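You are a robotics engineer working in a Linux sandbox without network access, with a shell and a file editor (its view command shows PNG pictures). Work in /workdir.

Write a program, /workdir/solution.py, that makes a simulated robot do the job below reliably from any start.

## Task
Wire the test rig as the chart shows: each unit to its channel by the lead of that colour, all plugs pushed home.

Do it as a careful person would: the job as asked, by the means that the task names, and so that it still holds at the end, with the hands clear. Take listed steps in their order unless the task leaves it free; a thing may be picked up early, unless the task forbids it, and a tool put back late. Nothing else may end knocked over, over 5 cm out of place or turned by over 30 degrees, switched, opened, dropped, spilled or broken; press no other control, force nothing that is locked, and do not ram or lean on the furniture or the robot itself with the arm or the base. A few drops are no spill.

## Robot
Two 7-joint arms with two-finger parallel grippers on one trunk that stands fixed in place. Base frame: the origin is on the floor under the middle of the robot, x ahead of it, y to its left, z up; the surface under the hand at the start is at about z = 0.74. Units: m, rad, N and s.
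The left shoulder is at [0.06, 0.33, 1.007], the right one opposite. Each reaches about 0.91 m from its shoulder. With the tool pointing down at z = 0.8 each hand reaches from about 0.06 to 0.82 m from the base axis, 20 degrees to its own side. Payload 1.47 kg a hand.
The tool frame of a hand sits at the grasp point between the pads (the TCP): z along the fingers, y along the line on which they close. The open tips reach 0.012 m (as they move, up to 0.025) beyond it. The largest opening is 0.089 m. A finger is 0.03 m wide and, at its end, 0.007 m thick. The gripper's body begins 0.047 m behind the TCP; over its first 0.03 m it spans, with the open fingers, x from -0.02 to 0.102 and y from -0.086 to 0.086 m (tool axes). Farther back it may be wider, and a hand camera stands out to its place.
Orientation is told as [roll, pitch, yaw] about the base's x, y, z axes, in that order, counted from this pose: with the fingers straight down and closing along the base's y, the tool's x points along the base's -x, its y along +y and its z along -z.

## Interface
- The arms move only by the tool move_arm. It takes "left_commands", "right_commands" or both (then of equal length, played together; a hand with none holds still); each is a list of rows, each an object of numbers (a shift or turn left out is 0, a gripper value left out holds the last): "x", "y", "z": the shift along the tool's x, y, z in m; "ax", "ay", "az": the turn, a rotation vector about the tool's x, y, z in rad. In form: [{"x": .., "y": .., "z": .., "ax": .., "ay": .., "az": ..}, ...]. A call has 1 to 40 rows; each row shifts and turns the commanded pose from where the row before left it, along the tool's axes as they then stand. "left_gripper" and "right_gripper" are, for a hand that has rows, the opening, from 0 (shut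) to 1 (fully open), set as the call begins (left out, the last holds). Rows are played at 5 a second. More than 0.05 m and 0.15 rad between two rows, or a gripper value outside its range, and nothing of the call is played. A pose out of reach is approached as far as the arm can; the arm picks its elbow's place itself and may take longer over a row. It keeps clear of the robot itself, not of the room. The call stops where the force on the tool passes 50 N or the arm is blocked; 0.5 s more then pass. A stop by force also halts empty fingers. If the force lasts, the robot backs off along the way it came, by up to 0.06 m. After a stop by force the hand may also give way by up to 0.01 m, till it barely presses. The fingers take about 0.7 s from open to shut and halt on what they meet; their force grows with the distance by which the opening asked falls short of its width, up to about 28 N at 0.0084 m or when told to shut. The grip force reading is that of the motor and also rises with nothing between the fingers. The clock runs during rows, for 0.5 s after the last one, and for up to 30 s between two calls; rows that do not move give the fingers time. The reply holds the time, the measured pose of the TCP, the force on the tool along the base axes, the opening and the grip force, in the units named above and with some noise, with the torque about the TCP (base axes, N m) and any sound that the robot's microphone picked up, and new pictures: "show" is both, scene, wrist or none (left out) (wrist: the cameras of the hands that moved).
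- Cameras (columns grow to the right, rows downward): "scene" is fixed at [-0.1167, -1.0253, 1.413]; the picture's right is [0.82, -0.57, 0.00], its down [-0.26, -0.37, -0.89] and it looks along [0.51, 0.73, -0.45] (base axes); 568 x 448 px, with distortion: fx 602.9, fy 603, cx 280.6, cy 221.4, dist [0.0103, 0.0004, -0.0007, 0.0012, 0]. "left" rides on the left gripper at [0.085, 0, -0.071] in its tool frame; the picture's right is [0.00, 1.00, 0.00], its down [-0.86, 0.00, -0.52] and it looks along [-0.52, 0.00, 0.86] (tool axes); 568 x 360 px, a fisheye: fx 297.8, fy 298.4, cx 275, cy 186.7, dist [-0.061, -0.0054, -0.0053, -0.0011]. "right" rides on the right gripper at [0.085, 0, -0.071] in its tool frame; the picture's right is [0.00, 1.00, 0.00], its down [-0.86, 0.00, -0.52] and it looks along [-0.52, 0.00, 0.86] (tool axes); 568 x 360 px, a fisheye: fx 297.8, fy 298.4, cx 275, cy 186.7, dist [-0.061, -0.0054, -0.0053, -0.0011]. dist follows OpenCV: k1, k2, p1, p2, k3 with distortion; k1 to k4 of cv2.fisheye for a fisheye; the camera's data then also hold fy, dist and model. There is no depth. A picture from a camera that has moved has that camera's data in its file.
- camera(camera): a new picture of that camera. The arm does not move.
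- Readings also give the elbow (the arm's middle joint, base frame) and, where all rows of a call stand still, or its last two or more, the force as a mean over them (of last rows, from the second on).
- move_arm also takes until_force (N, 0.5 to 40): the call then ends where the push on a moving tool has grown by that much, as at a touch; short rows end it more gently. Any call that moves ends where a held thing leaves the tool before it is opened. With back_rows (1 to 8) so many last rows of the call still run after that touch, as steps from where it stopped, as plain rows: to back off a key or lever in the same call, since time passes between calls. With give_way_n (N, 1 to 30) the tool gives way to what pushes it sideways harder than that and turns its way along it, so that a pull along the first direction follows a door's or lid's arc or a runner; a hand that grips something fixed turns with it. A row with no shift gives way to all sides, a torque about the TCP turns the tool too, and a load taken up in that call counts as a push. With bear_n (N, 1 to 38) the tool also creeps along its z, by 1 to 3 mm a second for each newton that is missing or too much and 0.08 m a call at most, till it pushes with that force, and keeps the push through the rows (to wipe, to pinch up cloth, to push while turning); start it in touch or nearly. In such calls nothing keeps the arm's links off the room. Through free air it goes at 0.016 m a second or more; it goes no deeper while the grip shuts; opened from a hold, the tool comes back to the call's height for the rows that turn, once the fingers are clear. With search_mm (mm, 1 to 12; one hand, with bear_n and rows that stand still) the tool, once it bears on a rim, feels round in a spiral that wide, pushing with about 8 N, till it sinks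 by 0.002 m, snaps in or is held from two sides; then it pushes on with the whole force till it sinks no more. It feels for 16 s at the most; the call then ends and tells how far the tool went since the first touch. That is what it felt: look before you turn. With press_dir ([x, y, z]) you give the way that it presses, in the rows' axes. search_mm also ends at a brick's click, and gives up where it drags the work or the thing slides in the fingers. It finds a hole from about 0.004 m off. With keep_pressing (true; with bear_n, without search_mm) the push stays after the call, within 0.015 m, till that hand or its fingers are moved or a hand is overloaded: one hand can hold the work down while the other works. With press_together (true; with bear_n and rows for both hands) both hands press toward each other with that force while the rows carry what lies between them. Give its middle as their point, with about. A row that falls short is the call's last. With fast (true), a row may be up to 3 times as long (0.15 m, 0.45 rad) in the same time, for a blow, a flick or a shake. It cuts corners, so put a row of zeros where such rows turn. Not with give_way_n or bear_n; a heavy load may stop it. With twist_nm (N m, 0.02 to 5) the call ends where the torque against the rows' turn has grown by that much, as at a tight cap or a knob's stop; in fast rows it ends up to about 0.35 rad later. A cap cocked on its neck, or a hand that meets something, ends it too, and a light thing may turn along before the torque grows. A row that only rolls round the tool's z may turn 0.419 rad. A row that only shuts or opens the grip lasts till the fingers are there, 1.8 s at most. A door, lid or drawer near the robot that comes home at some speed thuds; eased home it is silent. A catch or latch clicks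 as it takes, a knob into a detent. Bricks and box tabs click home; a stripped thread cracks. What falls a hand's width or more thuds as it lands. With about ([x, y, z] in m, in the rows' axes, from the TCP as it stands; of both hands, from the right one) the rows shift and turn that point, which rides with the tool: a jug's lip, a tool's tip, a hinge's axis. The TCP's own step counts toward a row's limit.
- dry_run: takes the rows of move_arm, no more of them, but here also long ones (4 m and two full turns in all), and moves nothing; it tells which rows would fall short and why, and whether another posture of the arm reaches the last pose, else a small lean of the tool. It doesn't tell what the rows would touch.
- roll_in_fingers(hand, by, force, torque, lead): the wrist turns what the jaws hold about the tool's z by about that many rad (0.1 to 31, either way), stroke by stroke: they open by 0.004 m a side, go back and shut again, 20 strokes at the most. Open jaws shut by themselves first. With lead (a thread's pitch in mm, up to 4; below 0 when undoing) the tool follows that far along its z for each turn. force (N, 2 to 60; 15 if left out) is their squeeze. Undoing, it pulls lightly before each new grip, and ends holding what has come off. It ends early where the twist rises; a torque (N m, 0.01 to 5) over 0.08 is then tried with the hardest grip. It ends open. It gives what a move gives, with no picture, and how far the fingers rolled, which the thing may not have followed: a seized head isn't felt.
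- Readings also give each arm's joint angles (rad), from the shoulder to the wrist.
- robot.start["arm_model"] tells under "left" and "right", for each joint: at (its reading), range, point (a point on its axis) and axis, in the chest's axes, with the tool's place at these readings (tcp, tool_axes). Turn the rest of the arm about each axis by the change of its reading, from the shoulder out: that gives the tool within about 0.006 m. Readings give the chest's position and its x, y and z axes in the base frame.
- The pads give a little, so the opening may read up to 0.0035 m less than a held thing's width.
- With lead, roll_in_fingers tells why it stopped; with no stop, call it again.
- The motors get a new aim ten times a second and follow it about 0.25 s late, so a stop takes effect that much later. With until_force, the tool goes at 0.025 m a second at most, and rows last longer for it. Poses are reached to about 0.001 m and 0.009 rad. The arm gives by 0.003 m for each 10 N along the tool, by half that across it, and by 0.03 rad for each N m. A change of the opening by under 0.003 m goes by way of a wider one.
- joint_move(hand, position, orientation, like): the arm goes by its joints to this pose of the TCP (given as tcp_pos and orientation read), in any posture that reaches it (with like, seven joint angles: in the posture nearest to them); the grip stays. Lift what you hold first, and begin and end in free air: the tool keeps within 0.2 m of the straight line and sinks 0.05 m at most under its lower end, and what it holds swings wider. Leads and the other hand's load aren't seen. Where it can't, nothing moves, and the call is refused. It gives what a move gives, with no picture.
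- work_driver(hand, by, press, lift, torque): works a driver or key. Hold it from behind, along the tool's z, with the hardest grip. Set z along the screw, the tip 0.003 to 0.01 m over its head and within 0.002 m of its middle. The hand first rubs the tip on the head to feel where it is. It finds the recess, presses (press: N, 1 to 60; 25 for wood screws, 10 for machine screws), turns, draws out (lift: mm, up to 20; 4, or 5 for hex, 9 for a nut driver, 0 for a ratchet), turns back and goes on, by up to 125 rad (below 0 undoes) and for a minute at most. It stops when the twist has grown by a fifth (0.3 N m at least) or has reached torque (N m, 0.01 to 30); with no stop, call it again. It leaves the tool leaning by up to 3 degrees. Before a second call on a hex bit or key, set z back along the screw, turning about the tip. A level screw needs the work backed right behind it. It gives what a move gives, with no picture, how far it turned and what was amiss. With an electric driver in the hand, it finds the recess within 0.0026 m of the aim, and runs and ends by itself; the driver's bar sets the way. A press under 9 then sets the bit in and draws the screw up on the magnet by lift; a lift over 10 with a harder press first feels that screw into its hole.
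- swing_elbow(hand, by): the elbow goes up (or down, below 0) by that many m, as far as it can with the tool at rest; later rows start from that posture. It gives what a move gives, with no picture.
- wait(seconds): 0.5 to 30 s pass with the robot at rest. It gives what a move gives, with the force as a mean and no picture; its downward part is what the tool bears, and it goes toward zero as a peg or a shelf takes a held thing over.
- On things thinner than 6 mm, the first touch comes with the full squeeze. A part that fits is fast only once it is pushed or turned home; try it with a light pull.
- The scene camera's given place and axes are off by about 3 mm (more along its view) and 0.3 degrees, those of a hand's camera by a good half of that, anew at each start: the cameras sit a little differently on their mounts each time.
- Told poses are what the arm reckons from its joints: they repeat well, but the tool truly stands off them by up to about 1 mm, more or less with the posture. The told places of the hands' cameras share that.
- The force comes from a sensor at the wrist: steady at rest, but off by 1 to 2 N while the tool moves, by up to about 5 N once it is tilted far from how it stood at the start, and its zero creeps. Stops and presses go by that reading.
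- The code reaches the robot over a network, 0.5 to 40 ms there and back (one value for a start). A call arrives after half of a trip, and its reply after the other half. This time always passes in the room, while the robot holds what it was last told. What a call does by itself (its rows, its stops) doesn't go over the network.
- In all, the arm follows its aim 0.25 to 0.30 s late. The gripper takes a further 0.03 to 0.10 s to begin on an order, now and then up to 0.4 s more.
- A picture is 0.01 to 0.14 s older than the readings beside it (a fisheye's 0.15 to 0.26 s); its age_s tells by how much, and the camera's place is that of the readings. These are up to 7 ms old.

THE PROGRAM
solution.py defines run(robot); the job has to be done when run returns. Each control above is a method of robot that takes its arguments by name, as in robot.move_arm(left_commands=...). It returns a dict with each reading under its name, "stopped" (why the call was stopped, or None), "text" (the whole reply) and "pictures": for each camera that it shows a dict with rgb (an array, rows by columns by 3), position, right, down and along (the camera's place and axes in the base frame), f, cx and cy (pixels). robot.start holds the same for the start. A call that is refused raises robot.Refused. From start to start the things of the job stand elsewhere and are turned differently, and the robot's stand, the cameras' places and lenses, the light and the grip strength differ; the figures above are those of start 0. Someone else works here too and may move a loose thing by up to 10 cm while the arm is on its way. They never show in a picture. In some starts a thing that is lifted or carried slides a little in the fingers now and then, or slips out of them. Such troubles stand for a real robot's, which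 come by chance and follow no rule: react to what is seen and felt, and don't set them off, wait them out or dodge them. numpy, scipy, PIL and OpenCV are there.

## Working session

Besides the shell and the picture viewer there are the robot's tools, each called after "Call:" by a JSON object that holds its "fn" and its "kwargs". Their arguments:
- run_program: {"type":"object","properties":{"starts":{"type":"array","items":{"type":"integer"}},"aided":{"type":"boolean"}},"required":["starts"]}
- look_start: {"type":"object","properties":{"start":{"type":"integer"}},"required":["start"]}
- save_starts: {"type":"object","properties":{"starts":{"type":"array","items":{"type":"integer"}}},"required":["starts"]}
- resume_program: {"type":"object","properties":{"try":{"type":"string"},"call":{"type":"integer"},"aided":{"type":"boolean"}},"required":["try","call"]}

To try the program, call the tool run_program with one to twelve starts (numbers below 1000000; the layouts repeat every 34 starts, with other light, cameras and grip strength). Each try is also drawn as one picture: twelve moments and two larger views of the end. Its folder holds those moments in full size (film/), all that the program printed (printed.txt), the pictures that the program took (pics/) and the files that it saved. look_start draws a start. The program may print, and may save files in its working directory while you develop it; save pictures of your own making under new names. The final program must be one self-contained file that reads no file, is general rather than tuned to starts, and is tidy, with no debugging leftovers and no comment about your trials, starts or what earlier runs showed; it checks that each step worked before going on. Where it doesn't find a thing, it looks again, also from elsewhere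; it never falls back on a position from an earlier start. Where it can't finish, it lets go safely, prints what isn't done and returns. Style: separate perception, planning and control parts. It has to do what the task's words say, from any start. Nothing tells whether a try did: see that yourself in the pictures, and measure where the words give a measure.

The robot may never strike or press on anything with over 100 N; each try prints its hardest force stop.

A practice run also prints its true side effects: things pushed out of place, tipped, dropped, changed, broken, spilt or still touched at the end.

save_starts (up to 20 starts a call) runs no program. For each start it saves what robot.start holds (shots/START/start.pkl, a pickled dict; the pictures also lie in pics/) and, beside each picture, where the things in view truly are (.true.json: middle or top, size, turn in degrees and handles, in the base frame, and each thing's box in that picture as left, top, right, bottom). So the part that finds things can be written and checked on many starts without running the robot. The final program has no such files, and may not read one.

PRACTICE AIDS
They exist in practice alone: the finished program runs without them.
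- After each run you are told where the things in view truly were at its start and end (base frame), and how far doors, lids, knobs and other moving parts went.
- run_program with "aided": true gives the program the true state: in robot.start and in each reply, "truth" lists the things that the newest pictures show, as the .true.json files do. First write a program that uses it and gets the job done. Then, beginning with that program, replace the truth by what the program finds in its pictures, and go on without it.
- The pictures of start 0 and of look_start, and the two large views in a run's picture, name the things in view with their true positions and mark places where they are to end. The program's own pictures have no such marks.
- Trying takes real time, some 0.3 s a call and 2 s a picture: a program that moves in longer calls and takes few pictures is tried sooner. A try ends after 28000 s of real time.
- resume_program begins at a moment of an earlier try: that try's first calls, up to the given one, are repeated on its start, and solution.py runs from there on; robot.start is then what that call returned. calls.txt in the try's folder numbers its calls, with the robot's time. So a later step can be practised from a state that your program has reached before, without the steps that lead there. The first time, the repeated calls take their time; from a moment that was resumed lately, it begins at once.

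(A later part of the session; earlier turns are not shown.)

```bash
cd /workdir && cat src/22_plugs.py src/24_bench.py
```

```text
# ======================================================================
# Perception: plugs and cables
# ======================================================================

class ColourMaps:
    """For each lead's colour: how strongly a pixel shows it, the pixels that do, and those with a trace of it."""

    HUES = {"red": (0, 21), "yellow": (47, 22), "green": (133, 35), "blue": (224, 24)}

    def __init__(self, rgb):
        image = cv2.GaussianBlur(rgb.astype(np.float32), (0, 0), 0.6)
        top, bottom = image.max(axis=2), image.min(axis=2)
        neutral = image[(top > 50) & (top < 235) & (bottom > 0.78 * top)]
        if len(neutral):
            image = image / np.median(neutral / neutral.mean(axis=1, keepdims=True), axis=0)
        hue, saturation, value = cv2.split(cv2.cvtColor(image, cv2.COLOR_RGB2HSV))
        chroma = saturation * value
        self.strength, self.mask, self.trace = {}, {}, {}
        for colour, (middle, spread) in self.HUES.items():
            off = np.abs((hue - middle + 180) % 360 - 180)
            self.strength[colour] = chroma / (value + DIM) * np.clip(2.5 - 2 * off / spread, 0, 1)
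            self.mask[colour] = (off < spread) & (saturation > (0.45 if colour == "red" else 0.36)) & (chroma > 18)
            self.trace[colour] = ndimage.binary_propagation(
                self.mask[colour], np.ones((3, 3)), (off < spread) & (saturation > 0.22) & (chroma > 14))

    def foreign(self, colour):
        return np.any([self.mask[other] for other in others(colour)], axis=0)


@dataclass(eq=False)
class Plug:
    colour: str
    centre: np.ndarray
    axes: np.ndarray
    quality: float = 0.0

    @property
    def yaw(self):
        return np.arctan2(self.axes[1, 0], self.axes[0, 0])

    def along(self, distance):
        return self.centre + np.asarray(distance)[..., None] * self.axes[:, 0]

    def around(self, offsets):
        """Places given as level offsets ahead and to the left of the plug."""
        return self.centre + offsets @ turned(self.yaw).T

    @property
    def on_edge(self):
        """Whether the cable's twist has rolled the body off its flat side."""
        return np.abs(self.axes[2, 1:]).min() > 0.25


CORNER_RADIUS = 0.0025
DIM = 40
FLAT, ASKEW = (0.01, 0.01, 0, 0, 0, 0.5), (0.01, 0.01, 0.002, 0.3, 0.06, 0.3)
BODY_CORE = np.array(list(itertools.product((-1, 1), repeat=3))) * (
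    np.array([BODY_LENGTH, BODY_WIDTH, BODY_WIDTH]) / 2 - CORNER_RADIUS)


def plug_outline(view, plug):
    """Points on the outline of body and sleeve as the view has it, and their normals (plug's frame)."""
    eye = (view.position - plug.centre) @ plug.axes

    def pixels_of(local):
        return view.project(plug.centre + local @ plug.axes.T).astype(np.float32)

    def outside(local, others):
        hull = cv2.convexHull(pixels_of(others))
        return np.array([cv2.pointPolygonTest(hull, tuple(map(float, p)), True) < -1.5 for p in pixels_of(local)])

    corners = BODY_CORE[cv2.convexHull(pixels_of(BODY_CORE), returnPoints=False).ravel()]
    following = np.roll(corners, -1, axis=0)
    normals = np.cross(corners - eye, following - eye)
    seen_lengths = np.linalg.norm(normals, axis=1) / np.linalg.norm(eye)
    normals = unit(normals) * np.sign((normals * corners).sum(axis=1, keepdims=True))
    body, sleeve = [], []
    for a, b, length, normal, before in zip(corners, following, seen_lengths, normals, np.roll(normals, 1, axis=0)):
        bend = np.arccos(np.clip(normal @ before, -1, 1))
        rounding = [unit(before + share * (normal - before)) for share in shares(bend / 0.4)]
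        body += [(a + CORNER_RADIUS * outward, outward) for outward in rounding]
        body += [(a + share * (b - a) + CORNER_RADIUS * normal, normal) for share in shares(length / 0.0012)]
    across = np.array([0.0, eye[2], -eye[1]]) / np.hypot(eye[1], eye[2])
    for share, normal in itertools.product(np.linspace(0, 1, 9), (across, -across)):
        middle = np.array([-BODY_LENGTH / 2 - share * SLEEVE_LENGTH, 0.0, 0.0])
        sleeve.append((middle + (0.0040 - 0.0015 * share) * normal, normal))
    body, sleeve = np.array(body), np.array(sleeve)
    outline = np.concatenate([body[outside(body[:, 0], sleeve[:, 0])], sleeve[outside(sleeve[:, 0], body[:, 0])]])
    return outline[:, 0], outline[:, 1]


def outline_edges(view, plug, reach):
    """Seek the colour's edge within `reach` pixels of the outline, where no other lead hides it.

    Gives the outline's points, the edges' pixels, the normals in the picture, and which were found.
    """
    local, normals = plug_outline(view, plug)
    pixels = view.project(plug.centre + local @ plug.axes.T)
    outward = view.project(plug.centre + (local + 1e-4 * normals) @ plug.axes.T) - pixels
    outward /= np.linalg.norm(outward, axis=1, keepdims=True)
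    steps = np.arange(-reach - 1, reach + 1.01, 0.25)
    probes = pixels[:, None] + steps[:, None] * outward[:, None]
    strength = view.colours.strength[plug.colour]
    profile = sample(strength, probes)
    fall, steps = profile[:, :-8] - profile[:, 8:], steps[4:-4]
    peak = fall.max(axis=1, keepdims=True)
    weight = np.clip(fall - 0.6 * peak, 0, None) * (np.abs(steps - steps[fall.argmax(axis=1), None]) < 2)
    edges = pixels + outward * (weight @ steps / (weight.sum(axis=1) + 1e-9))[:, None]
    level = np.percentile(sample(strength, view.project(plug.centre + 0.6 * BODY_CORE @ plug.axes.T)), 75)
    found = peak[:, 0] > max(0.14 * level, 0.04)
    hidden = sample(view.colours.foreign(plug.colour).astype(np.float32), probes).max(axis=1) > 0.5
    plain = view.shows(pixels) & ~hidden
    return local[plain], edges[plain], outward[plain], found[plain]


def fit_plug(views, guess, spread, reaches=(0.004, 0.003, 0.002, 0.001)):
    """Fit a plug's outline to the views.

    spread is how far it may lie from the guess along and about its own axes; 0 holds that axis.
    """
    spread = np.asarray(spread, float)
    free = np.flatnonzero(spread)

    def posed(values):
        change = np.zeros(6)
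        change[free] = values * spread[free]
        return Plug(guess.colour, guess.centre + guess.axes @ change[:3],
                    guess.axes @ Rotation.from_rotvec(change[3:]).as_matrix())

    def misses(plug, edge_sets):
        return np.concatenate([((view.project(plug.centre + local @ plug.axes.T) - edges) * outward).sum(axis=1)[found]
                               for view, (local, edges, outward, found) in zip(views, edge_sets)])

    values = np.zeros(len(free))
    scales = [view.focal[0] / np.linalg.norm(guess.centre - view.position) for view in views]
    for reach in reaches:
        edge_sets = [outline_edges(view, posed(values), max(2.5, round(reach * scale)))
                     for view, scale in zip(views, scales)]
        values = least_squares(lambda v: np.concatenate([misses(posed(v), edge_sets) / 0.7, v]),
                               values, loss="soft_l1", max_nfev=12).x
    plug = posed(values)
    plug.quality = (np.abs(misses(plug, edge_sets)) < 1.2).sum() / max(45 * len(views), sum(len(e[0]) for e in edge_sets))
    return plug


def refitted(views, plug):
    """Fit the plug afresh, allowing for it to lie raised, tilted or on an edge."""
    fits = [fit_plug(views, Plug(plug.colour, plug.centre, turned(plug.yaw, 0.0, roll)), ASKEW) for roll in (0.0, 0.5, -0.5)]
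    return max(fits, key=lambda fit: fit.quality - 0.03 * fit.on_edge)


def triangulated(views, *plugs):
    """The plug where the views' lines of sight to it meet; that is the last one given if they run alike."""
    lines = [np.eye(3) - np.outer(ray, ray) for ray in (unit(p.centre - v.position) for p, v in zip(plugs, views))]
    shift = np.linalg.solve(sum(lines) + 0.003 * np.eye(3),
                            sum(line @ (plug.centre - plugs[-1].centre) for line, plug in zip(lines, plugs)))
    return Plug(plugs[-1].colour, plugs[-1].centre + shift, plugs[-1].axes)


def on_bench(rig, points):
    out, side = rig.out(points), rig.side(points)
    return (out > -0.002) & (out < 0.40) & (np.abs(side) < 0.45)


def loose_plugs(view, rig, colour, seated):
    """The plugs of a colour that the view shows lying on the bench, best first."""
    cell = 0.001
    out, side = np.mgrid[-0.06:0.36:cell, -0.48:0.48:cell]
    grid = rig.point(out, side, LYING_Z)
    own = view.colours.mask[colour].astype(np.uint8)
    bridged = cv2.morphologyEx(own, cv2.MORPH_CLOSE, np.ones((13, 13), np.uint8)) & view.colours.foreign(colour)
    body = cv2.morphologyEx(own | bridged, cv2.MORPH_CLOSE, np.ones((3, 3), np.uint8))
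    depth = cv2.distanceTransform(view.resampled(body, grid), cv2.DIST_L2, 5) * cell
    labels, count = ndimage.label(depth > 0.0058)
    evidence = own + 0.4 * view.colours.foreign(colour).astype(np.float32)
    plugs = []
    for label in range(1, count + 1):
        blob = labels == label
        centre = np.average(grid[blob], axis=0, weights=depth[blob] - 0.005)
        if not on_bench(rig, centre) or any(
                np.linalg.norm(view.on_level(view.project(seated_plug(rig, socket, colour).centre), LYING_Z) - centre) < 0.012
                for socket in seated):
            continue
        yaw = max(np.radians(np.arange(0, 360, 6)), key=lambda a: likeness(view, evidence, centre, a))
        plug = fit_plug([view], Plug(colour, centre, turned(yaw)), FLAT)
        if plug.quality < 0.75:
            plug = refitted([view], plug)
        if plug.quality > 0.55:
            plugs.append(plug)
    return distinct(sorted(plugs, key=lambda plug: -plug.quality))


def likeness(view, evidence, centre, yaw):
    """How well a plug of that heading explains the colour: on body, sleeve and cable, not beside them."""
    on = [(x, y) for x in (-11, -4, 4, 11) for y in (-5, 5)] + [(x, 0) for x in range(-36, -15, 2)]
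    off = [(x, y) for x in (-22, -8, 0, 8) for y in (-13, 13)] + [(x, 0) for x in range(20, 36, 3)]
    on, off = (sample(evidence, view.project(centre + 0.001 * np.array(p) @ turned(yaw)[:, :2].T)) for p in (on, off))
    return on.sum() - 0.7 * off.sum()


def distinct(plugs):
    kept = []
    for plug in plugs:
        if all(np.linalg.norm(plug.centre - other.centre) > 0.014 for other in kept):
            kept.append(plug)
    return kept


def seated_plug(rig, socket, colour, gap=0.0):
    return Plug(colour, rig.sockets[socket] - rig.inward * (BODY_LENGTH / 2 + gap), turned(rig.yaw))


def socket_gap(view, rig, socket, colour):
    """How far the plug of that colour stands out of the socket; None if the view shows none there."""
    plug = max((fit_plug([view], seated_plug(rig, socket, colour, gap), (0.01, 0.002, 0, 0.5, 0, 0))
                for gap in (0.0, 0.007, 0.014, 0.021)), key=lambda fit: fit.quality)
    _note(f'gap {socket} {rig.out(plug.centre) - BODY_LENGTH / 2:.4f} q {plug.quality:.2f}')
    return rig.out(plug.centre) - BODY_LENGTH / 2 if plug.quality > 0.4 else None


def snared(view, pose, colour):
    """Whether another lead runs between the fingers of the hand at that pose."""
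    gap = np.array([(x, y, -0.012) for x in np.arange(-0.015, 0.02, 0.001) for y in np.arange(-0.007, 0.0071, 0.001)])
    return sample(view.colours.foreign(colour).astype(np.float32), view.project(pose[:3] + gap @ turned(pose[3]).T)).mean() > 0.03


class Bench:
    """What some views show of the leads: the loose plugs, and where each colour lies."""

    def __init__(self, views, rig, seated):
        self.views = views
        self.plugs, self._places = {}, {}
        for colour in COLOURS:
            sockets = [socket for socket in seated if seated[socket] == colour]
            found = [plug for view in views for plug in loose_plugs(view, rig, colour, sockets)]
            self.plugs[colour] = distinct(sorted(found, key=lambda plug: -plug.quality))[:2 - len(sockets)]
            places = np.concatenate([view.on_level(np.argwhere(view.colours.trace[colour])[:, ::-1], CABLE_Z)
                                     for view in views])
            self._places[colour] = cKDTree(places[on_bench(rig, places)])

    def distance(self, points, colours=COLOURS):
        """How far the points lie from the nearest lead of those colours, up to 0.1 m."""
        flat = points * [1, 1, 0] + CABLE_Z * UP
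        return np.min([np.minimum(self._places[colour].query(flat)[0], 0.1) for colour in colours], axis=0)

    def nearest(self, point, colour):
        """The middle of that lead's cable where it passes closest to the point; None if it isn't near."""
        tree = self._places[colour]
        distance, index = tree.query(at_height(point, CABLE_Z))
        return tree.data[tree.query_ball_point(tree.data[index], 0.008)].mean(axis=0) if distance < 0.025 else None

    def lies_on(self, plug, start, end, height):
        """Whether another lead lies across that stretch of the plug's axis."""
        points = plug.along(np.arange(start, end, 0.001)) + height * UP
        view = min(self.views, key=lambda view: np.linalg.norm(view.position - plug.centre))
        return sample(view.colours.foreign(plug.colour).astype(np.float32), view.project(points)).sum() > 1.5

    def side_room(self, plug):
        """How far from the plug's axis the next plug lies, where the fingers would come down."""
        parts = [(other.along(x), BODY_WIDTH / 2 if abs(x) < BODY_LENGTH / 2 else 0.003)
                 for plugs in self.plugs.values() for other in plugs if other is not plug
                 for x in np.arange(-PLUG_TAIL, PIN_TIP, 0.003)]
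        offsets = [((point - plug.along(-GRIP_BACK)) @ turned(plug.yaw), radius) for point, radius in parts]
        return min([0.1] + [abs(y) - radius for (x, y, _), radius in offsets if abs(x) < FINGER_WIDTH / 2 + radius / 2])

    def cable_of(self, plug, stride=0.008):
        """Points along the plug's cable, from its sleeve on, as far as it can be followed."""
        view = self.views[0]
        points = [view.on_level(view.project(plug.along(-PLUG_TAIL)), CABLE_Z)]
        yaw, bends = plug.yaw + np.pi, np.linspace(-0.7, 0.7, 29)
        while len(points) * stride < CABLE_LENGTH:
            ways = np.array([heading(yaw + bend) for bend in bends])
            misses = self.distance(points[-1] + stride * np.array([1.0, 1.5, 2.0])[:, None, None] * ways, [plug.colour])
            best = np.argmin(misses.mean(axis=0) + 0.002 * bends ** 2)
            if misses[:, best].min() > 0.006:
                break
            yaw += bends[best]
            points.append(points[-1] + stride * ways[best])
        return np.array(points)
```

```bash
cd /workdir && sh dev/build.sh && cat dev/logger.py tmp/sum.py tmp/calls.py tmp/ov.py tmp/inhand.py dev/resume.py dev/lib.py dev/ed.py; nproc
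```

```text
1402 solution.py


# ---- development logger ----
import pickle as _pickle, time as _time, traceback as _tb
_run = run
class _Proxy:
    def __init__(s, robot):
        s._r = robot; s.Refused = robot.Refused; s.log = []
        s.start = {k: v for k, v in robot.start.items() if k != 'truth'}
        s.log.append(('start', {}, robot.start, []))
    def __getattr__(s, name):
        f = getattr(s._r, name)
        def call(**k):
            r = f(**k)
            s.log.append((name, k, r, [fr.name for fr in _tb.extract_stack()[-7:-1]]))
            return {k: v for k, v in r.items() if k != 'truth'}
        return call
def run(robot):
    global _P
    _P = _Proxy(robot); t0 = _time.time()
    try:
        _run(_P)
    finally:
        _pickle.dump(dict(log=_P.log, notes=_NOTES), open('log.pkl', 'wb'))
        open('notes.txt', 'w').write('\n'.join(f'{n} {t}' for n, t, _ in _NOTES) + '\n')
        print('real time', round(_time.time() - t0))
_NOTES = []
def _note(text, data=None):
    _NOTES.append((len(_P.log) - 1, text, data))
def _at(rig, p):
    return f'({rig.out(p[:3]):.2f},{rig.side(p[:3]):.2f},{p[3]:.1f})'
import sys,glob,re
for run in sys.argv[1:]:
  for f in sorted(glob.glob(f'/workdir/runs/{run}/notes.txt')):
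    out=[]
    for l in open(f):
        l=l.strip()
        if re.match(r'\d+ (bench|before|paired|rig|pushed.*snap|hover.*True|closed True opening 0.01[45])',l) or not l: continue
        m=re.match(r'(\d+) MOVE (\w+) (\w)\w+ (\w)\w+ (\S+) -> (.*)',l)
        if m: out.append(f'|{m[1]} {m[3].upper()}{m[4]}'+(m[6] if len(m[6])<3 else f'{m[5]}>{m[6]}'))
        else: out.append('['+l.split(' ',1)[1][:75]+']')
    print(f.split('/')[-2],' '.join(out))
import sys; sys.path.insert(0,'/workdir/dev')
from lib import *
d=load(sys.argv[1]); a,b=(int(sys.argv[2]),int(sys.argv[3])) if len(sys.argv)>2 else (1,9999)
for i,(n,k,r,st) in enumerate(d['log']):
    if not a<=i<=b or n=='camera': continue
    extra={x:str(r[x])[:110] for x in r if any(w in x for w in ('reach','short','heard','left the','since'))}
    if len(sys.argv)<=2 and (not (r['stopped'] or extra) or 'push_home' in st or 'search_mm' in k): continue
    h=k.get('hand') or ('left' if 'left_commands' in k else 'right')
    st=[s for s in st if s not in('move','move_all','call','run','do')]
    print(i,r['t'],n[:5],h,'/'.join(st[-2:]),r[h+'_tcp_pos'],r[h+'_ft_force'],r[h+'_opening'],(r['stopped'] or '')[:150],extra or '')
import sys; sys.path.insert(0,'/workdir/dev')
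from lib import *
d=load(sys.argv[1]); V=views_of(d)
idx=[int(a) for a in sys.argv[2:]]
full=bool(idx)
idx=idx or [n for n,t,_ in d['notes'] if t.startswith('bench')]
ims=[]
for i in idx:
    im=V[i].rgb[...,::-1].copy(); im=im if full else im[:250]
    cv2.putText(im,str(i),(3,18),0,.6,(255,255,255),2); ims.append(im)
cv2.imwrite('/workdir/tmp/a.png',mont(ims,min(3,len(ims))))
import sys; sys.path.insert(0,'/workdir/dev')
from lib import *
def held(d,i,colour):
    n,k,r,_=d['log'][i]; h=k['camera']; rd=d['log'][i-1][2]
    p=np.array(rd[h+'_tcp_pos']); ro,pi,ya=rd[h+'_orientation']; A=turned(ya,pi,ro)
    T=r['truth']; T=T['things'] if isinstance(T,dict) else T
    P=[true_plug(t) for t in T if t['name']==colour+' plug']
    if not P: return None
    q=min(P,key=lambda q:np.linalg.norm(q.centre-p))
    if np.linalg.norm(q.centre-p)>0.05: return None
    return q,(q.along(PIN_TIP)-p)@A,np.degrees(np.arcsin((q.axes[:,0]@A)[2]))
if __name__=='__main__':
  np.set_printoptions(precision=1)
  for run in sys.argv[1:]:
    d=load(run); print(run); o,y,m=[x for n,t,x in d['notes'] if t=='rig'][0]; rig=Rig(o[0],o[1],y)
    for n,t,x in d['notes']:
        if t=='before':
            c,s,tip=x; j=max(i for i in range(n) if d['log'][i][0]=='camera')
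            a,b=held(d,j,c),held(d,n,c)
            if a and b: print(n,c,s,'grasp err',(a[1]-tip)*1e3,round(a[2]),'before err',(b[1]-tip)*1e3,round(b[2]))
            else: print(n,c,s,a is None,b is None)
"""usage: resume.py RUN CALL HAND 'code' -> solution.py that restores the job's state and runs code"""
import sys,glob; sys.path.insert(0,'/workdir/dev')
from lib import *
d=load(sys.argv[1]); call=int(sys.argv[2]); o,y,m=[x for n,t,x in d['notes'] if t=='rig'][0]
B=[(n,x) for n,t,x in d['notes'] if t.startswith('bench')]; seated=([x for n,x in B if n<=call+2] or [{}])[-1]
s=''.join(open(f).read() for f in sorted(glob.glob('/workdir/src/*.py')))
body='\n'.join('    '+l for l in sys.argv[4].split('\n'))
s+=f'''
def run(robot):
    job=Job.__new__(Job); job.arms=arms=Arms(robot); job.rig=rig=Rig({o[0]},{o[1]},{y})
    arms.mounts={{h:np.array(v) for h,v in {({h:v.tolist() for h,v in m.items()})}.items()}}
    job.wiring={{'red': (3, 6), 'yellow': (4, 7), 'green': (0, 2), 'blue': (1, 5)}}
    job.seated,job.awkward,job.laid={({int(k):v for k,v in seated.items()})},[],[]
    job.hand=hand=Hand(arms,{sys.argv[3]!r},rig)
    job.find_rig=job.survey=job.read_chart=lambda: None
{body}
'''
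open('/workdir/solution.py','w').write(s+open('/workdir/dev/logger.py').read())
import glob,sys,pickle,json,types
sys.path[:0]=['/workdir/dev','/workdir/tmp']
_src=''.join(open(f).read() for f in sorted(glob.glob('/workdir/src/*.py')))
_src+='\nNOTES=[]\ndef _note(t,d=None):\n    NOTES.append((t,d))\n'
import os
_m=types.ModuleType('sol_mod'); sys.modules['sol_mod']=_m; open('/workdir/tmp/sol_mod.py','w').write(_src); exec(compile(_src,'/workdir/tmp/sol_mod.py','exec'),_m.__dict__)
from sol_mod import *
import sol_mod
from mont import mont
np.set_printoptions(precision=4,suppress=True,linewidth=200)
def start(s): return pickle.load(open(f'/workdir/shots/{s}/start.pkl','rb'))
def truth(s):
    T={}
    for c in ('scene','left','right'):
        for t in json.load(open(f'/workdir/shots/{s}/pics/000_{c}.true.json'))['things']: T[(t['name'],tuple(t.get('centre',[0])))]=t
    return list(T.values())
def snap(run,i,mount=(0.,)*6):
    d=pickle.load(open(glob.glob(f'/workdir/runs/{run}*/snap_{i:03d}_*.pkl')[0],'rb')); v=View(d['pic'],d['cam'],mount); v.d=d; return v
def overlay(v,plug,half=60,k=5,reach=3):
    c=v.project(plug.centre).round().astype(int)
    M=np.array([[k,0,-(c[0]-half)*k],[0,k,-(c[1]-half)*k]],float)
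    im=cv2.warpAffine(v.rgb[...,::-1].copy(),M,(2*half*k,2*half*k),flags=cv2.INTER_CUBIC)
    im=np.clip(im*1.5,0,255).astype(np.uint8)
    loc,ed,out,f=outline_edges(v,plug,reach)
    for p in v.project(plug.centre+loc@plug.axes.T): cv2.circle(im,tuple(((p-c+half)*k).round().astype(int).tolist()),1,(255,255,255),-1)
    for p in ed[f]: cv2.circle(im,tuple(((p-c+half)*k).round().astype(int).tolist()),1,(255,255,0),-1)
    cv2.circle(im,tuple(((v.project(plug.along(PIN_TIP))-c+half)*k).round().astype(int).tolist()),2,(255,0,255),-1)
    return im
def true_plug(t):
    A=turned(np.radians(t['yaw']+90),np.radians(90-t['tilt']))
    return Plug(t['name'].split()[0],np.array(t['centre'])+A[:,0]*(0.035-PIN_TIP),A)


def load(run): return pickle.load(open(glob.glob(f'/workdir/runs/{run}/log.pkl')[0],'rb'))
def views_of(d,mounts=None):
    out={}
    for i,(n,k,r,_) in enumerate(d['log']):
        if n=='camera' and k['camera'] in HANDS:
            h=k['camera']; out[i]=View(r['pictures'][h],h,*([mounts[h]] if mounts else []))
    return out
def edit(p,*pairs):
    s=open('/workdir/src/'+p).read()
    for a,b in zip(pairs[::2],pairs[1::2]):
        if isinstance(a,tuple):
            i=s.index(a[0]); j=s.index(a[1],i) if a[1] else len(s); s=s[:i]+b+s[j:]; continue
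        assert s.count(a)==1,(p,a,s.count(a))
        s=s.replace(a,b)
    open('/workdir/src/'+p,'w').write(s)
2
```

Call:
{"fn": "run_program", "kwargs": {"starts": [5,23,11,33,9,19,28,30], "aided": true}}

```text
start 5: the program ran to its end; ended at 919 s after 564 calls; force stops 0; side effects: none; picture: runs/013_start5/film.png
truly, at the start (base frame, m): red lead middle [0.295, 0.179, 0.74]; red plug middle [0.414, 0.221, 0.747], turned -89.0 degrees; red plug middle [0.416, 0.141, 0.748], turned -88.0 degrees; blue lead middle [0.398, 0.137, 0.743]; blue plug middle [0.507, 0.203, 0.747], turned -77.0 degrees; blue plug middle [0.524, 0.125, 0.747], turned -79.0 degrees; yellow lead middle [0.362, 0.061, 0.744]; yellow plug middle [0.488, 0.051, 0.748], turned -113.0 degrees; yellow plug middle [0.457, -0.024, 0.747], turned -112.0 degrees; green lead middle [0.432, -0.199, 0.743]; green plug middle [0.558, -0.185, 0.747], turned -102.0 degrees; green plug middle [0.541, -0.263, 0.747], turned -102.0 degrees
truly, at the end (base frame, m): red lead middle [0.296, 0.16, 0.74]; red plug middle [0.414, 0.221, 0.747], turned -88.0 degrees; red plug middle [0.419, 0.105, 0.747], turned -89.0 degrees; blue lead middle [0.393, 0.073, 0.745]; blue plug middle [0.479, 0.091, 0.749], turned -44.0 degrees; blue plug middle [0.487, 0.135, 0.747], turned -44.0 degrees; yellow lead middle [0.342, -0.139, 0.743]; yellow plug middle [0.385, 0.004, 0.747], turned -13.0 degrees; yellow plug middle [0.431, -0.091, 0.747], turned -29.0 degrees; green lead middle [0.552, 0.117, 0.746]; green plug middle [0.54, -0.004, 0.747], turned 160.0 degrees; green plug middle [0.51, 0.009, 0.747], turned 177.0 degrees; pony middle [0.397, -0.524, 0.787], turned -90.0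 degrees; pony middle [0.397, -0.59, 0.787], turned -90.0 degrees; pony middle [0.447, -0.524, 0.787], turned -90.0 degrees; pony middle [0.447, -0.59, 0.787], turned -90.0 degrees
Not done: it didn't work in many tries. Leads not wired: red, yellow, green, blue.
real time 1686

start 23: the program ran to its end; ended at 1257 s after 738 calls; force stops 0; side effects: none; picture: runs/013_start23/film.png
truly, at the start (base frame, m): red lead middle [0.301, 0.167, 0.743]; red plug middle [0.377, 0.269, 0.747], turned -55.0 degrees; red plug middle [0.422, 0.203, 0.747], turned -57.0 degrees; blue lead middle [0.3, 0.103, 0.745]; blue plug middle [0.42, 0.137, 0.748], turned -95.0 degrees; blue plug middle [0.42, 0.057, 0.747], turned -91.0 degrees; yellow lead middle [0.316, -0.114, 0.744]; yellow plug middle [0.385, -0.005, 0.747], turned -52.0 degrees; yellow plug middle [0.437, -0.073, 0.747], turned -52.0 degrees; green lead middle [0.279, -0.123, 0.743]; green plug middle [0.393, -0.166, 0.747], turned -127.0 degrees; green plug middle [0.35, -0.233, 0.747], turned -129.0 degrees; wiring chart middle [0.763, 0.04, 0.873], turned -86.0 degrees
truly, at the end (base frame, m): red lead middle [0.25, 0.274, 0.743]; red plug middle [0.377, 0.267, 0.747], turned -103.0 degrees; red plug middle [0.352, 0.206, 0.747], turned -109.0 degrees; blue lead middle [0.258, -0.154, 0.743]; blue plug middle [0.302, -0.016, 0.747], turned -29.0 degrees; blue plug middle [0.282, -0.09, 0.747], turned -4.0 degrees; yellow lead middle [0.351, -0.243, 0.747]; yellow plug middle [0.409, -0.14, 0.748], turned 9.0 degrees; yellow plug middle [0.406, -0.194, 0.747], turned -33.0 degrees; green lead middle [0.272, -0.319, 0.743]; green plug middle [0.381, -0.303, 0.748],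 turned -96.0 degrees; green plug middle [0.383, -0.275, 0.747], turned -61.0 degrees; pony middle [0.297, -0.574, 0.787], turned -90.0 degrees; pony middle [0.347, -0.574, 0.787], turned -90.0 degrees; pony middle [0.297, -0.64, 0.787], turned -90.0 degrees; pony middle [0.347, -0.64, 0.787], turned -90.0 degrees
Not done: it didn't work in many tries. Leads not wired: red, yellow, green, blue.
real time 2301

start 11: the program ran to its end; ended at 882 s after 538 calls; force stops 0; side effects: none; picture: runs/013_start11/film.png
truly, at the start (base frame, m): red lead middle [0.269, 0.235, 0.743]; red plug middle [0.393, 0.261, 0.747], turned -96.0 degrees; red plug middle [0.384, 0.181, 0.747], turned -96.0 degrees; blue lead middle [0.277, 0.03, 0.743]; blue plug middle [0.356, 0.129, 0.747], turned -57.0 degrees; blue plug middle [0.4, 0.062, 0.747], turned -57.0 degrees; yellow lead middle [0.339, -0.114, 0.744]; yellow plug middle [0.413, -0.01, 0.747], turned -53.0 degrees; yellow plug middle [0.46, -0.074, 0.747], turned -54.0 degrees; green lead middle [0.304, -0.17, 0.743]; green plug middle [0.43, -0.154, 0.748], turned -101.0 degrees; green plug middle [0.415, -0.233, 0.747], turned -101.0 degrees; wiring chart middle [0.769, 0.041, 0.873], turned -93.0 degrees
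truly, at the end (base frame, m): red lead middle [0.325, 0.15, 0.747]; red plug middle [0.429, 0.078, 0.749], turned -95.0 degrees; red plug middle [0.367, 0.091, 0.747], turned -117.0 degrees; blue lead middle [0.29, -0.038, 0.743]; blue plug middle [0.27, 0.091, 0.747], turned -14.0 degrees; blue plug middle [0.415, 0.045, 0.747], turned -44.0 degrees; yellow lead middle [0.363, 0.194, 0.748]; yellow plug middle [0.43, 0.181, 0.747], turned -151.0 degrees; yellow plug middle [0.466, 0.246, 0.748], turned -55.0 degrees; green lead middle [0.269, 0.14, 0.746]; green plug middle [0.35, 0.026, 0.748], turned -157.0 degrees; pony middle [0.297, -0.574, 0.787], turned -90.0 degrees; pony middle [0.347, -0.574, 0.787], turned -90.0 degrees; pony middle [0.297, -0.64, 0.787], turned -90.0 degrees; pony middle [0.347, -0.64, 0.787], turned -90.0 degrees; pony stand middle [0.322, -0.64, 0.747], turned -90.0 degrees
Not done: it didn't work in many tries. Leads not wired: red, yellow, green, blue.
real time 1728

start 33: the program ran to its end; ended at 914 s after 534 calls; force stops 0; side effects: none; picture: runs/013_start33/film.png
truly, at the start (base frame, m): red lead middle [0.309, 0.275, 0.743]; red plug middle [0.436, 0.263, 0.747], turned -114.0 degrees; red plug middle [0.404, 0.19, 0.747], turned -114.0 degrees; blue lead middle [0.285, -0.078, 0.743]; blue plug middle [0.409, -0.044, 0.747], turned -95.0 degrees; blue plug middle [0.402, -0.124, 0.747], turned -95.0 degrees; yellow lead middle [0.297, -0.138, 0.744]; yellow plug middle [0.415, -0.088, 0.747], turned -86.0 degrees; yellow plug middle [0.419, -0.167, 0.747], turned -87.0 degrees; green lead middle [0.259, -0.326, 0.743]; green plug middle [0.368, -0.26, 0.747], turned -77.0 degrees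; green plug middle [0.386, -0.338, 0.747], turned -77.0 degrees
truly, at the end (base frame, m): red lead middle [0.409, 0.338, 0.743]; red plug middle [0.475, 0.274, 0.747], turned -158.0 degrees; red plug middle [0.49, 0.222, 0.747], turned -138.0 degrees; blue lead middle [0.476, 0.059, 0.768]; blue plug middle [0.347, 0.009, 0.748], turned -157.0 degrees; blue plug middle [0.405, 0.071, 0.748], turned -172.0 degrees; yellow lead middle [0.277, -0.251, 0.743]; yellow plug middle [0.329, -0.174, 0.747], turned -63.0 degrees; yellow plug middle [0.4, -0.172, 0.747], turned -44.0 degrees; green lead middle [0.241, -0.351, 0.743]; green plug middle [0.367, -0.276, 0.747], turned -60.0 degrees; green plug middle [0.348, -0.375, 0.747], turned -82.0 degrees; pony middle [0.297, -0.624, 0.787], turned -90.0 degrees; pony middle [0.347, -0.624, 0.787], turned -90.0 degrees; pony middle [0.297, -0.69, 0.787], turned -90.0 degrees; pony middle [0.347, -0.69, 0.787], turned -90.0 degrees
Not done: it didn't work in many tries. Leads not wired: red, yellow, green, blue.
real time 1583

start 9: the program ran to its end; ended at 1278 s after 759 calls; force stops 0; side effects: none; picture: runs/013_start9/film.png
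truly, at the start (base frame, m): red lead middle [0.314, 0.349, 0.743]; red plug middle [0.441, 0.337, 0.747], turned -113.0 degrees; red plug middle [0.409, 0.264, 0.747], turned -113.0 degrees; blue lead middle [0.29, 0.096, 0.743]; blue plug middle [0.412, 0.13, 0.747], turned -93.0 degrees; blue plug middle [0.408, 0.05, 0.747], turned -94.0 degrees; yellow lead middle [0.298, 0.039, 0.744]; yellow plug middle [0.415, 0.091, 0.747], turned -84.0 degrees; yellow plug middle [0.421, 0.011, 0.747], turned -85.0 degrees; green lead middle [0.315, -0.159, 0.743]; green plug middle [0.434, -0.203, 0.747], turned -129.0 degrees; green plug middle [0.384, -0.266, 0.747], turned -129.0 degrees; wiring chart middle [0.762, -0.035, 0.873], turned -92.0 degrees
truly, at the end (base frame, m): red lead middle [0.314, 0.349, 0.743]; red plug middle [0.441, 0.337, 0.747], turned -113.0 degrees; red plug middle [0.409, 0.264, 0.747], turned -113.0 degrees; blue lead middle [0.259, 0.127, 0.743]; blue plug middle [0.353, 0.082, 0.747], turned -83.0 degrees; blue plug middle [0.277, 0.016, 0.747], turned -156.0 degrees; yellow lead middle [0.293, -0.19, 0.743]; yellow plug middle [0.283, -0.066, 0.747], turned -16.0 degrees; yellow plug middle [0.332, -0.081, 0.747], turned 8.0 degrees; green lead middle [0.253, -0.358, 0.743]; green plug middle [0.334, -0.272, 0.747], turned -54.0 degrees; green plug middle [0.344, -0.285, 0.747], turned -35.0 degrees; pony middle [0.297, -0.574, 0.787], turned -90.0 degrees; pony middle [0.347, -0.574, 0.787], turned -90.0 degrees; pony middle [0.297, -0.64, 0.787], turned -90.0 degrees; pony middle [0.347, -0.64, 0.787], turned -90.0 degrees
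Not done: it didn't work in many tries. Leads not wired: red, yellow, green, blue.
real time 2304

start 19: the program ran to its end; ended at 887 s after 537 calls; force stops 0; side effects: none; picture: runs/013_start19/film.png
truly, at the start (base frame, m): red lead middle [0.241, 0.214, 0.743]; red plug middle [0.368, 0.212, 0.747], turned -109.0 degrees; red plug middle [0.342, 0.136, 0.747], turned -109.0 degrees; blue lead middle [0.303, 0.069, 0.743]; blue plug middle [0.43, 0.083, 0.747], turned -102.0 degrees; blue plug middle [0.413, 0.005, 0.747], turned -102.0 degrees; yellow lead middle [0.276, -0.184, 0.743]; yellow plug middle [0.364, -0.093, 0.747], turned -62.0 degrees; yellow plug middle [0.401, -0.163, 0.747], turned -62.0 degrees; green lead middle [0.243, -0.306, 0.743]; green plug middle [0.339, -0.223, 0.747], turned -64.0 degrees; green plug middle [0.369, -0.296, 0.747], turned -68.0 degrees; wiring chart middle [0.757, -0.027, 0.873], turned -89.0 degrees; pony middle [0.347, -0.624, 0.787], turned -90.0 degrees; pony middle [0.297, -0.624, 0.787], turned -90.0 degrees
truly, at the end (base frame, m): red lead middle [0.243, 0.217, 0.743]; red plug middle [0.368, 0.212, 0.747], turned -109.0 degrees; red plug middle [0.345, 0.14, 0.747], turned -112.0 degrees; blue lead middle [0.346, -0.065, 0.743]; blue plug middle [0.322, 0.056, 0.747], turned 3.0 degrees; blue plug middle [0.447, 0.034, 0.747], turned -36.0 degrees; yellow lead middle [0.291, -0.254, 0.746]; yellow plug middle [0.331, -0.138, 0.747], turned -62.0 degrees; yellow plug middle [0.406, -0.199, 0.747], turned -45.0 degrees; green lead middle [0.277, -0.361, 0.743]; green plug middle [0.306, -0.234, 0.747], turned -25.0 degrees; green plug middle [0.352, -0.312,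 0.747], turned -70.0 degrees; pony middle [0.297, -0.624, 0.787], turned -90.0 degrees; pony middle [0.347, -0.624, 0.787], turned -90.0 degrees; pony middle [0.297, -0.69, 0.787], turned -90.0 degrees; pony middle [0.347, -0.69, 0.787], turned -90.0 degrees
Not done: it didn't work in many tries. Leads not wired: red, yellow, green, blue.
real time 1627

start 28: the program ran to its end; ended at 1293 s after 736 calls; force stops 0; side effects: rig green lead is still touched; picture: runs/013_start28/film.png
truly, at the start (base frame, m): red lead middle [0.286, 0.173, 0.743]; red plug middle [0.385, 0.255, 0.747], turned -70.0 degrees; red plug middle [0.41, 0.179, 0.748], turned -66.0 degrees; blue lead middle [0.309, 0.113, 0.744]; blue plug middle [0.434, 0.132, 0.747], turned -99.0 degrees; blue plug middle [0.421, 0.053, 0.747], turned -99.0 degrees; yellow lead middle [0.253, -0.082, 0.743]; yellow plug middle [0.361, -0.015, 0.747], turned -76.0 degrees; yellow plug middle [0.381, -0.093, 0.747], turned -78.0 degrees; green lead middle [0.238, -0.134, 0.745]; green plug middle [0.358, -0.172, 0.748], turned -126.0 degrees; green plug middle [0.313, -0.239, 0.747], turned -124.0 degrees; wiring chart middle [0.734, 0.142, 0.873], turned -92.0 degrees
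truly, at the end (base frame, m): red lead middle [0.309, 0.364, 0.744]; red plug middle [0.414, 0.29, 0.747], turned -135.0 degrees; red plug middle [0.388, 0.291, 0.748], turned -118.0 degrees; blue lead middle [0.265, 0.294, 0.744]; blue plug middle [0.373, 0.215, 0.748], turned -143.0 degrees; blue plug middle [0.304, 0.185, 0.747], turned -134.0 degrees; yellow lead middle [0.378, 0.144, 0.747]; yellow plug middle [0.276, 0.071, 0.747], turned -75.0 degrees; yellow plug middle [0.42, 0.028, 0.747], turned 7.0 degrees; green lead middle [0.224, -0.208, 0.743]; green plug middle [0.326, -0.262, 0.747], turned -94.0 degrees; green plug middle [0.317, -0.203, 0.747], turned -79.0 degrees; pony middle [0.297, -0.574, 0.787], turned -90.0 degrees; pony middle [0.347, -0.574, 0.787], turned -90.0 degrees; pony middle [0.297, -0.64, 0.787], turned -90.0 degrees; pony middle [0.347, -0.64, 0.787], turned -90.0 degrees
Not done: it didn't work in many tries. Leads not wired: red, yellow, green, blue.
real time 3832

start 30: the program ran to its end; ended at 837 s after 538 calls; force stops 0; side effects: none; picture: runs/013_start30/film.png
truly, at the start (base frame, m): red lead middle [0.333, 0.183, 0.743]; red plug middle [0.452, 0.227, 0.747], turned -88.0 degrees; red plug middle [0.455, 0.148, 0.747], turned -88.0 degrees; blue lead middle [0.353, -0.001, 0.743]; blue plug middle [0.479, 0.009, 0.747], turned -104.0 degrees; blue plug middle [0.46, -0.069, 0.747], turned -104.0 degrees; yellow lead middle [0.369, -0.208, 0.743]; yellow plug middle [0.486, -0.159, 0.747], turned -86.0 degrees; yellow plug middle [0.493, -0.238, 0.747], turned -85.0 degrees; green lead middle [0.342, -0.28, 0.744]; green plug middle [0.47, -0.297, 0.748], turned -112.0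 degrees; green plug middle [0.434, -0.36, 0.747], turned -115.0 degrees
truly, at the end (base frame, m): red lead middle [0.333, 0.183, 0.743]; red plug middle [0.452, 0.227, 0.747], turned -88.0 degrees; red plug middle [0.455, 0.148, 0.747], turned -88.0 degrees; blue lead middle [0.322, -0.054, 0.745]; blue plug middle [0.45, -0.029, 0.747], turned -69.0 degrees; blue plug middle [0.415, -0.068, 0.748], turned -102.0 degrees; yellow lead middle [0.231, -0.009, 0.733]; yellow plug middle [0.364, -0.009, 0.747], turned -119.0 degrees; yellow plug middle [0.275, -0.156, 0.748], turned -147.0 degrees; green lead middle [0.258, -0.385, 0.742]; green plug middle [0.366, -0.322, 0.747], turned -72.0 degrees; green plug middle [0.37, -0.356, 0.747], turned -59.0 degrees; pony middle [0.347, -0.674, 0.787], turned -90.0 degrees; pony middle [0.347, -0.74, 0.787], turned -90.0 degrees; pony stand middle [0.372, -0.74, 0.747], turned -90.0 degrees; pony middle [0.347, -0.806, 0.787], turned -90.0 degrees
Not done: it didn't work in many tries. Leads not wired: red, yellow, green, blue.
real time 1603
```

```bash
cd /workdir; head -30 runs/013_start30/notes.txt; grep -h closed runs/013_*/notes.txt | awk '{print $2,$3}' | sort | uniq -c; grep -h -o -E 'HOOKED|MISSING|not under the hand|refused.*' runs/013_*/notes.txt | sort | uniq -c
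```

```text
12 rig
18 paired [0.98 0.97 0.99 0.99] margin 0.75
18 paired [0.96 0.98 0.99 0.99] margin 1.58
21 bench {'red': [(0.11, 0.237, 0.05), (0.113, 0.317, 0.06)], 'yellow': [(0.078, -0.07, 0.08), (0.072, -0.151, 0.07)], 'green': [(0.095, -0.205, -0.39), (0.131, -0.266, -0.45)], 'blue': [(0.085, 0.1, -0.22), (0.105, 0.023, -0.23)]}
21 MOVE ybrg right green (0.14,-0.26,-0.5) -> (0.22,-0.32,0.0)
25 hover q 0.98 room -0.007 free False
29 bench {'red': [(0.111, 0.237, 0.06), (0.114, 0.318, 0.07)], 'yellow': [(0.079, -0.07, 0.08), (0.072, -0.15, 0.07)], 'green': [(0.095, -0.204, -0.39), (0.131, -0.266, -0.47)], 'blue': [(0.086, 0.101, -0.22), (0.105, 0.023, -0.23)]}
29 MOVE ybrg right TUG (0.17,-0.25,-0.5) -> (0.25,-0.23,-0.2)
35 tug caught True 0.0035
36 tug dragged True None
43 bench {'red': [(0.111, 0.238, 0.05), (0.113, 0.318, 0.06)], 'yellow': [(0.078, -0.07, 0.09), (0.072, -0.15, 0.07)], 'green': [(0.097, -0.204, -0.36), (0.202, -0.25, -0.52)], 'blue': [(0.086, 0.101, -0.22), (0.105, 0.024, -0.23)]}
43 MOVE ybrg right green (0.10,-0.20,-0.4) -> (0.23,-0.28,0.0)
47 hover q 0.98 room -0.007 free False
51 bench {'red': [(0.111, 0.237, 0.06), (0.114, 0.317, 0.06)], 'yellow': [(0.079, -0.07, 0.08), (0.072, -0.15, 0.07)], 'green': [(0.097, -0.205, -0.36), (0.202, -0.25, -0.52)], 'blue': [(0.086, 0.101, -0.22), (0.105, 0.023, -0.23)]}
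51 MOVE ybrg right TUG (0.13,-0.19,-0.5) -> (0.24,-0.25,0.4)
57 tug caught True 0.0059
58 tug dragged True None
65 bench {'red': [(0.111, 0.237, 0.05), (0.114, 0.317, 0.06)], 'yellow': [(0.079, -0.07, 0.09), (0.072, -0.15, 0.07)], 'green': [(0.195, -0.272, 0.5), (0.199, -0.235, 0.27)], 'blue': [(0.086, 0.101, -0.23), (0.105, 0.023, -0.24)]}
65 MOVE ybrg right yellow (0.09,-0.07,0.1) -> 4
69 hover q 0.94 room -0.007 free False
73 bench {'red': [(0.11, 0.236, 0.05), (0.113, 0.317, 0.06)], 'yellow': [(0.078, -0.071, 0.08), (0.072, -0.151, 0.08)], 'green': [(0.195, -0.272, 0.5), (0.199, -0.236, 0.27)], 'blue': [(0.085, 0.1, -0.22), (0.105, 0.022, -0.24)]}
73 MOVE ybrg right TUG (0.12,-0.07,0.1) -> (0.17,-0.08,0.1)
79 tug caught True 0.0035
80 tug dragged True None
87 bench {'red': [(0.11, 0.237, 0.05), (0.113, 0.317, 0.07)], 'yellow': [(0.126, -0.079, 0.11), (0.072, -0.151, 0.07)], 'green': [(0.195, -0.272, 0.5), (0.199, -0.236, 0.27)], 'blue': [(0.085, 0.1, -0.22), (0.105, 0.023, -0.24)]}
87 MOVE ybrg right yellow (0.13,-0.08,0.1) -> 4
91 hover q 0.96 room -0.007 free False
95 bench {'red': [(0.11, 0.237, 0.05), (0.113, 0.317, 0.05)], 'yellow': [(0.127, -0.079, 0.11), (0.072, -0.151, 0.07)], 'green': [(0.196, -0.272, 0.5), (0.2, -0.236, 0.27)], 'blue': [(0.086, 0.1, -0.23), (0.105, 0.022, -0.24)]}
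95 MOVE ybrg right TUG (0.17,-0.08,-0.0) -> (0.22,-0.08,-0.0)
101 tug caught True 0.0035
      5 HOOKED
    250 MISSING
      5 not under the hand
```

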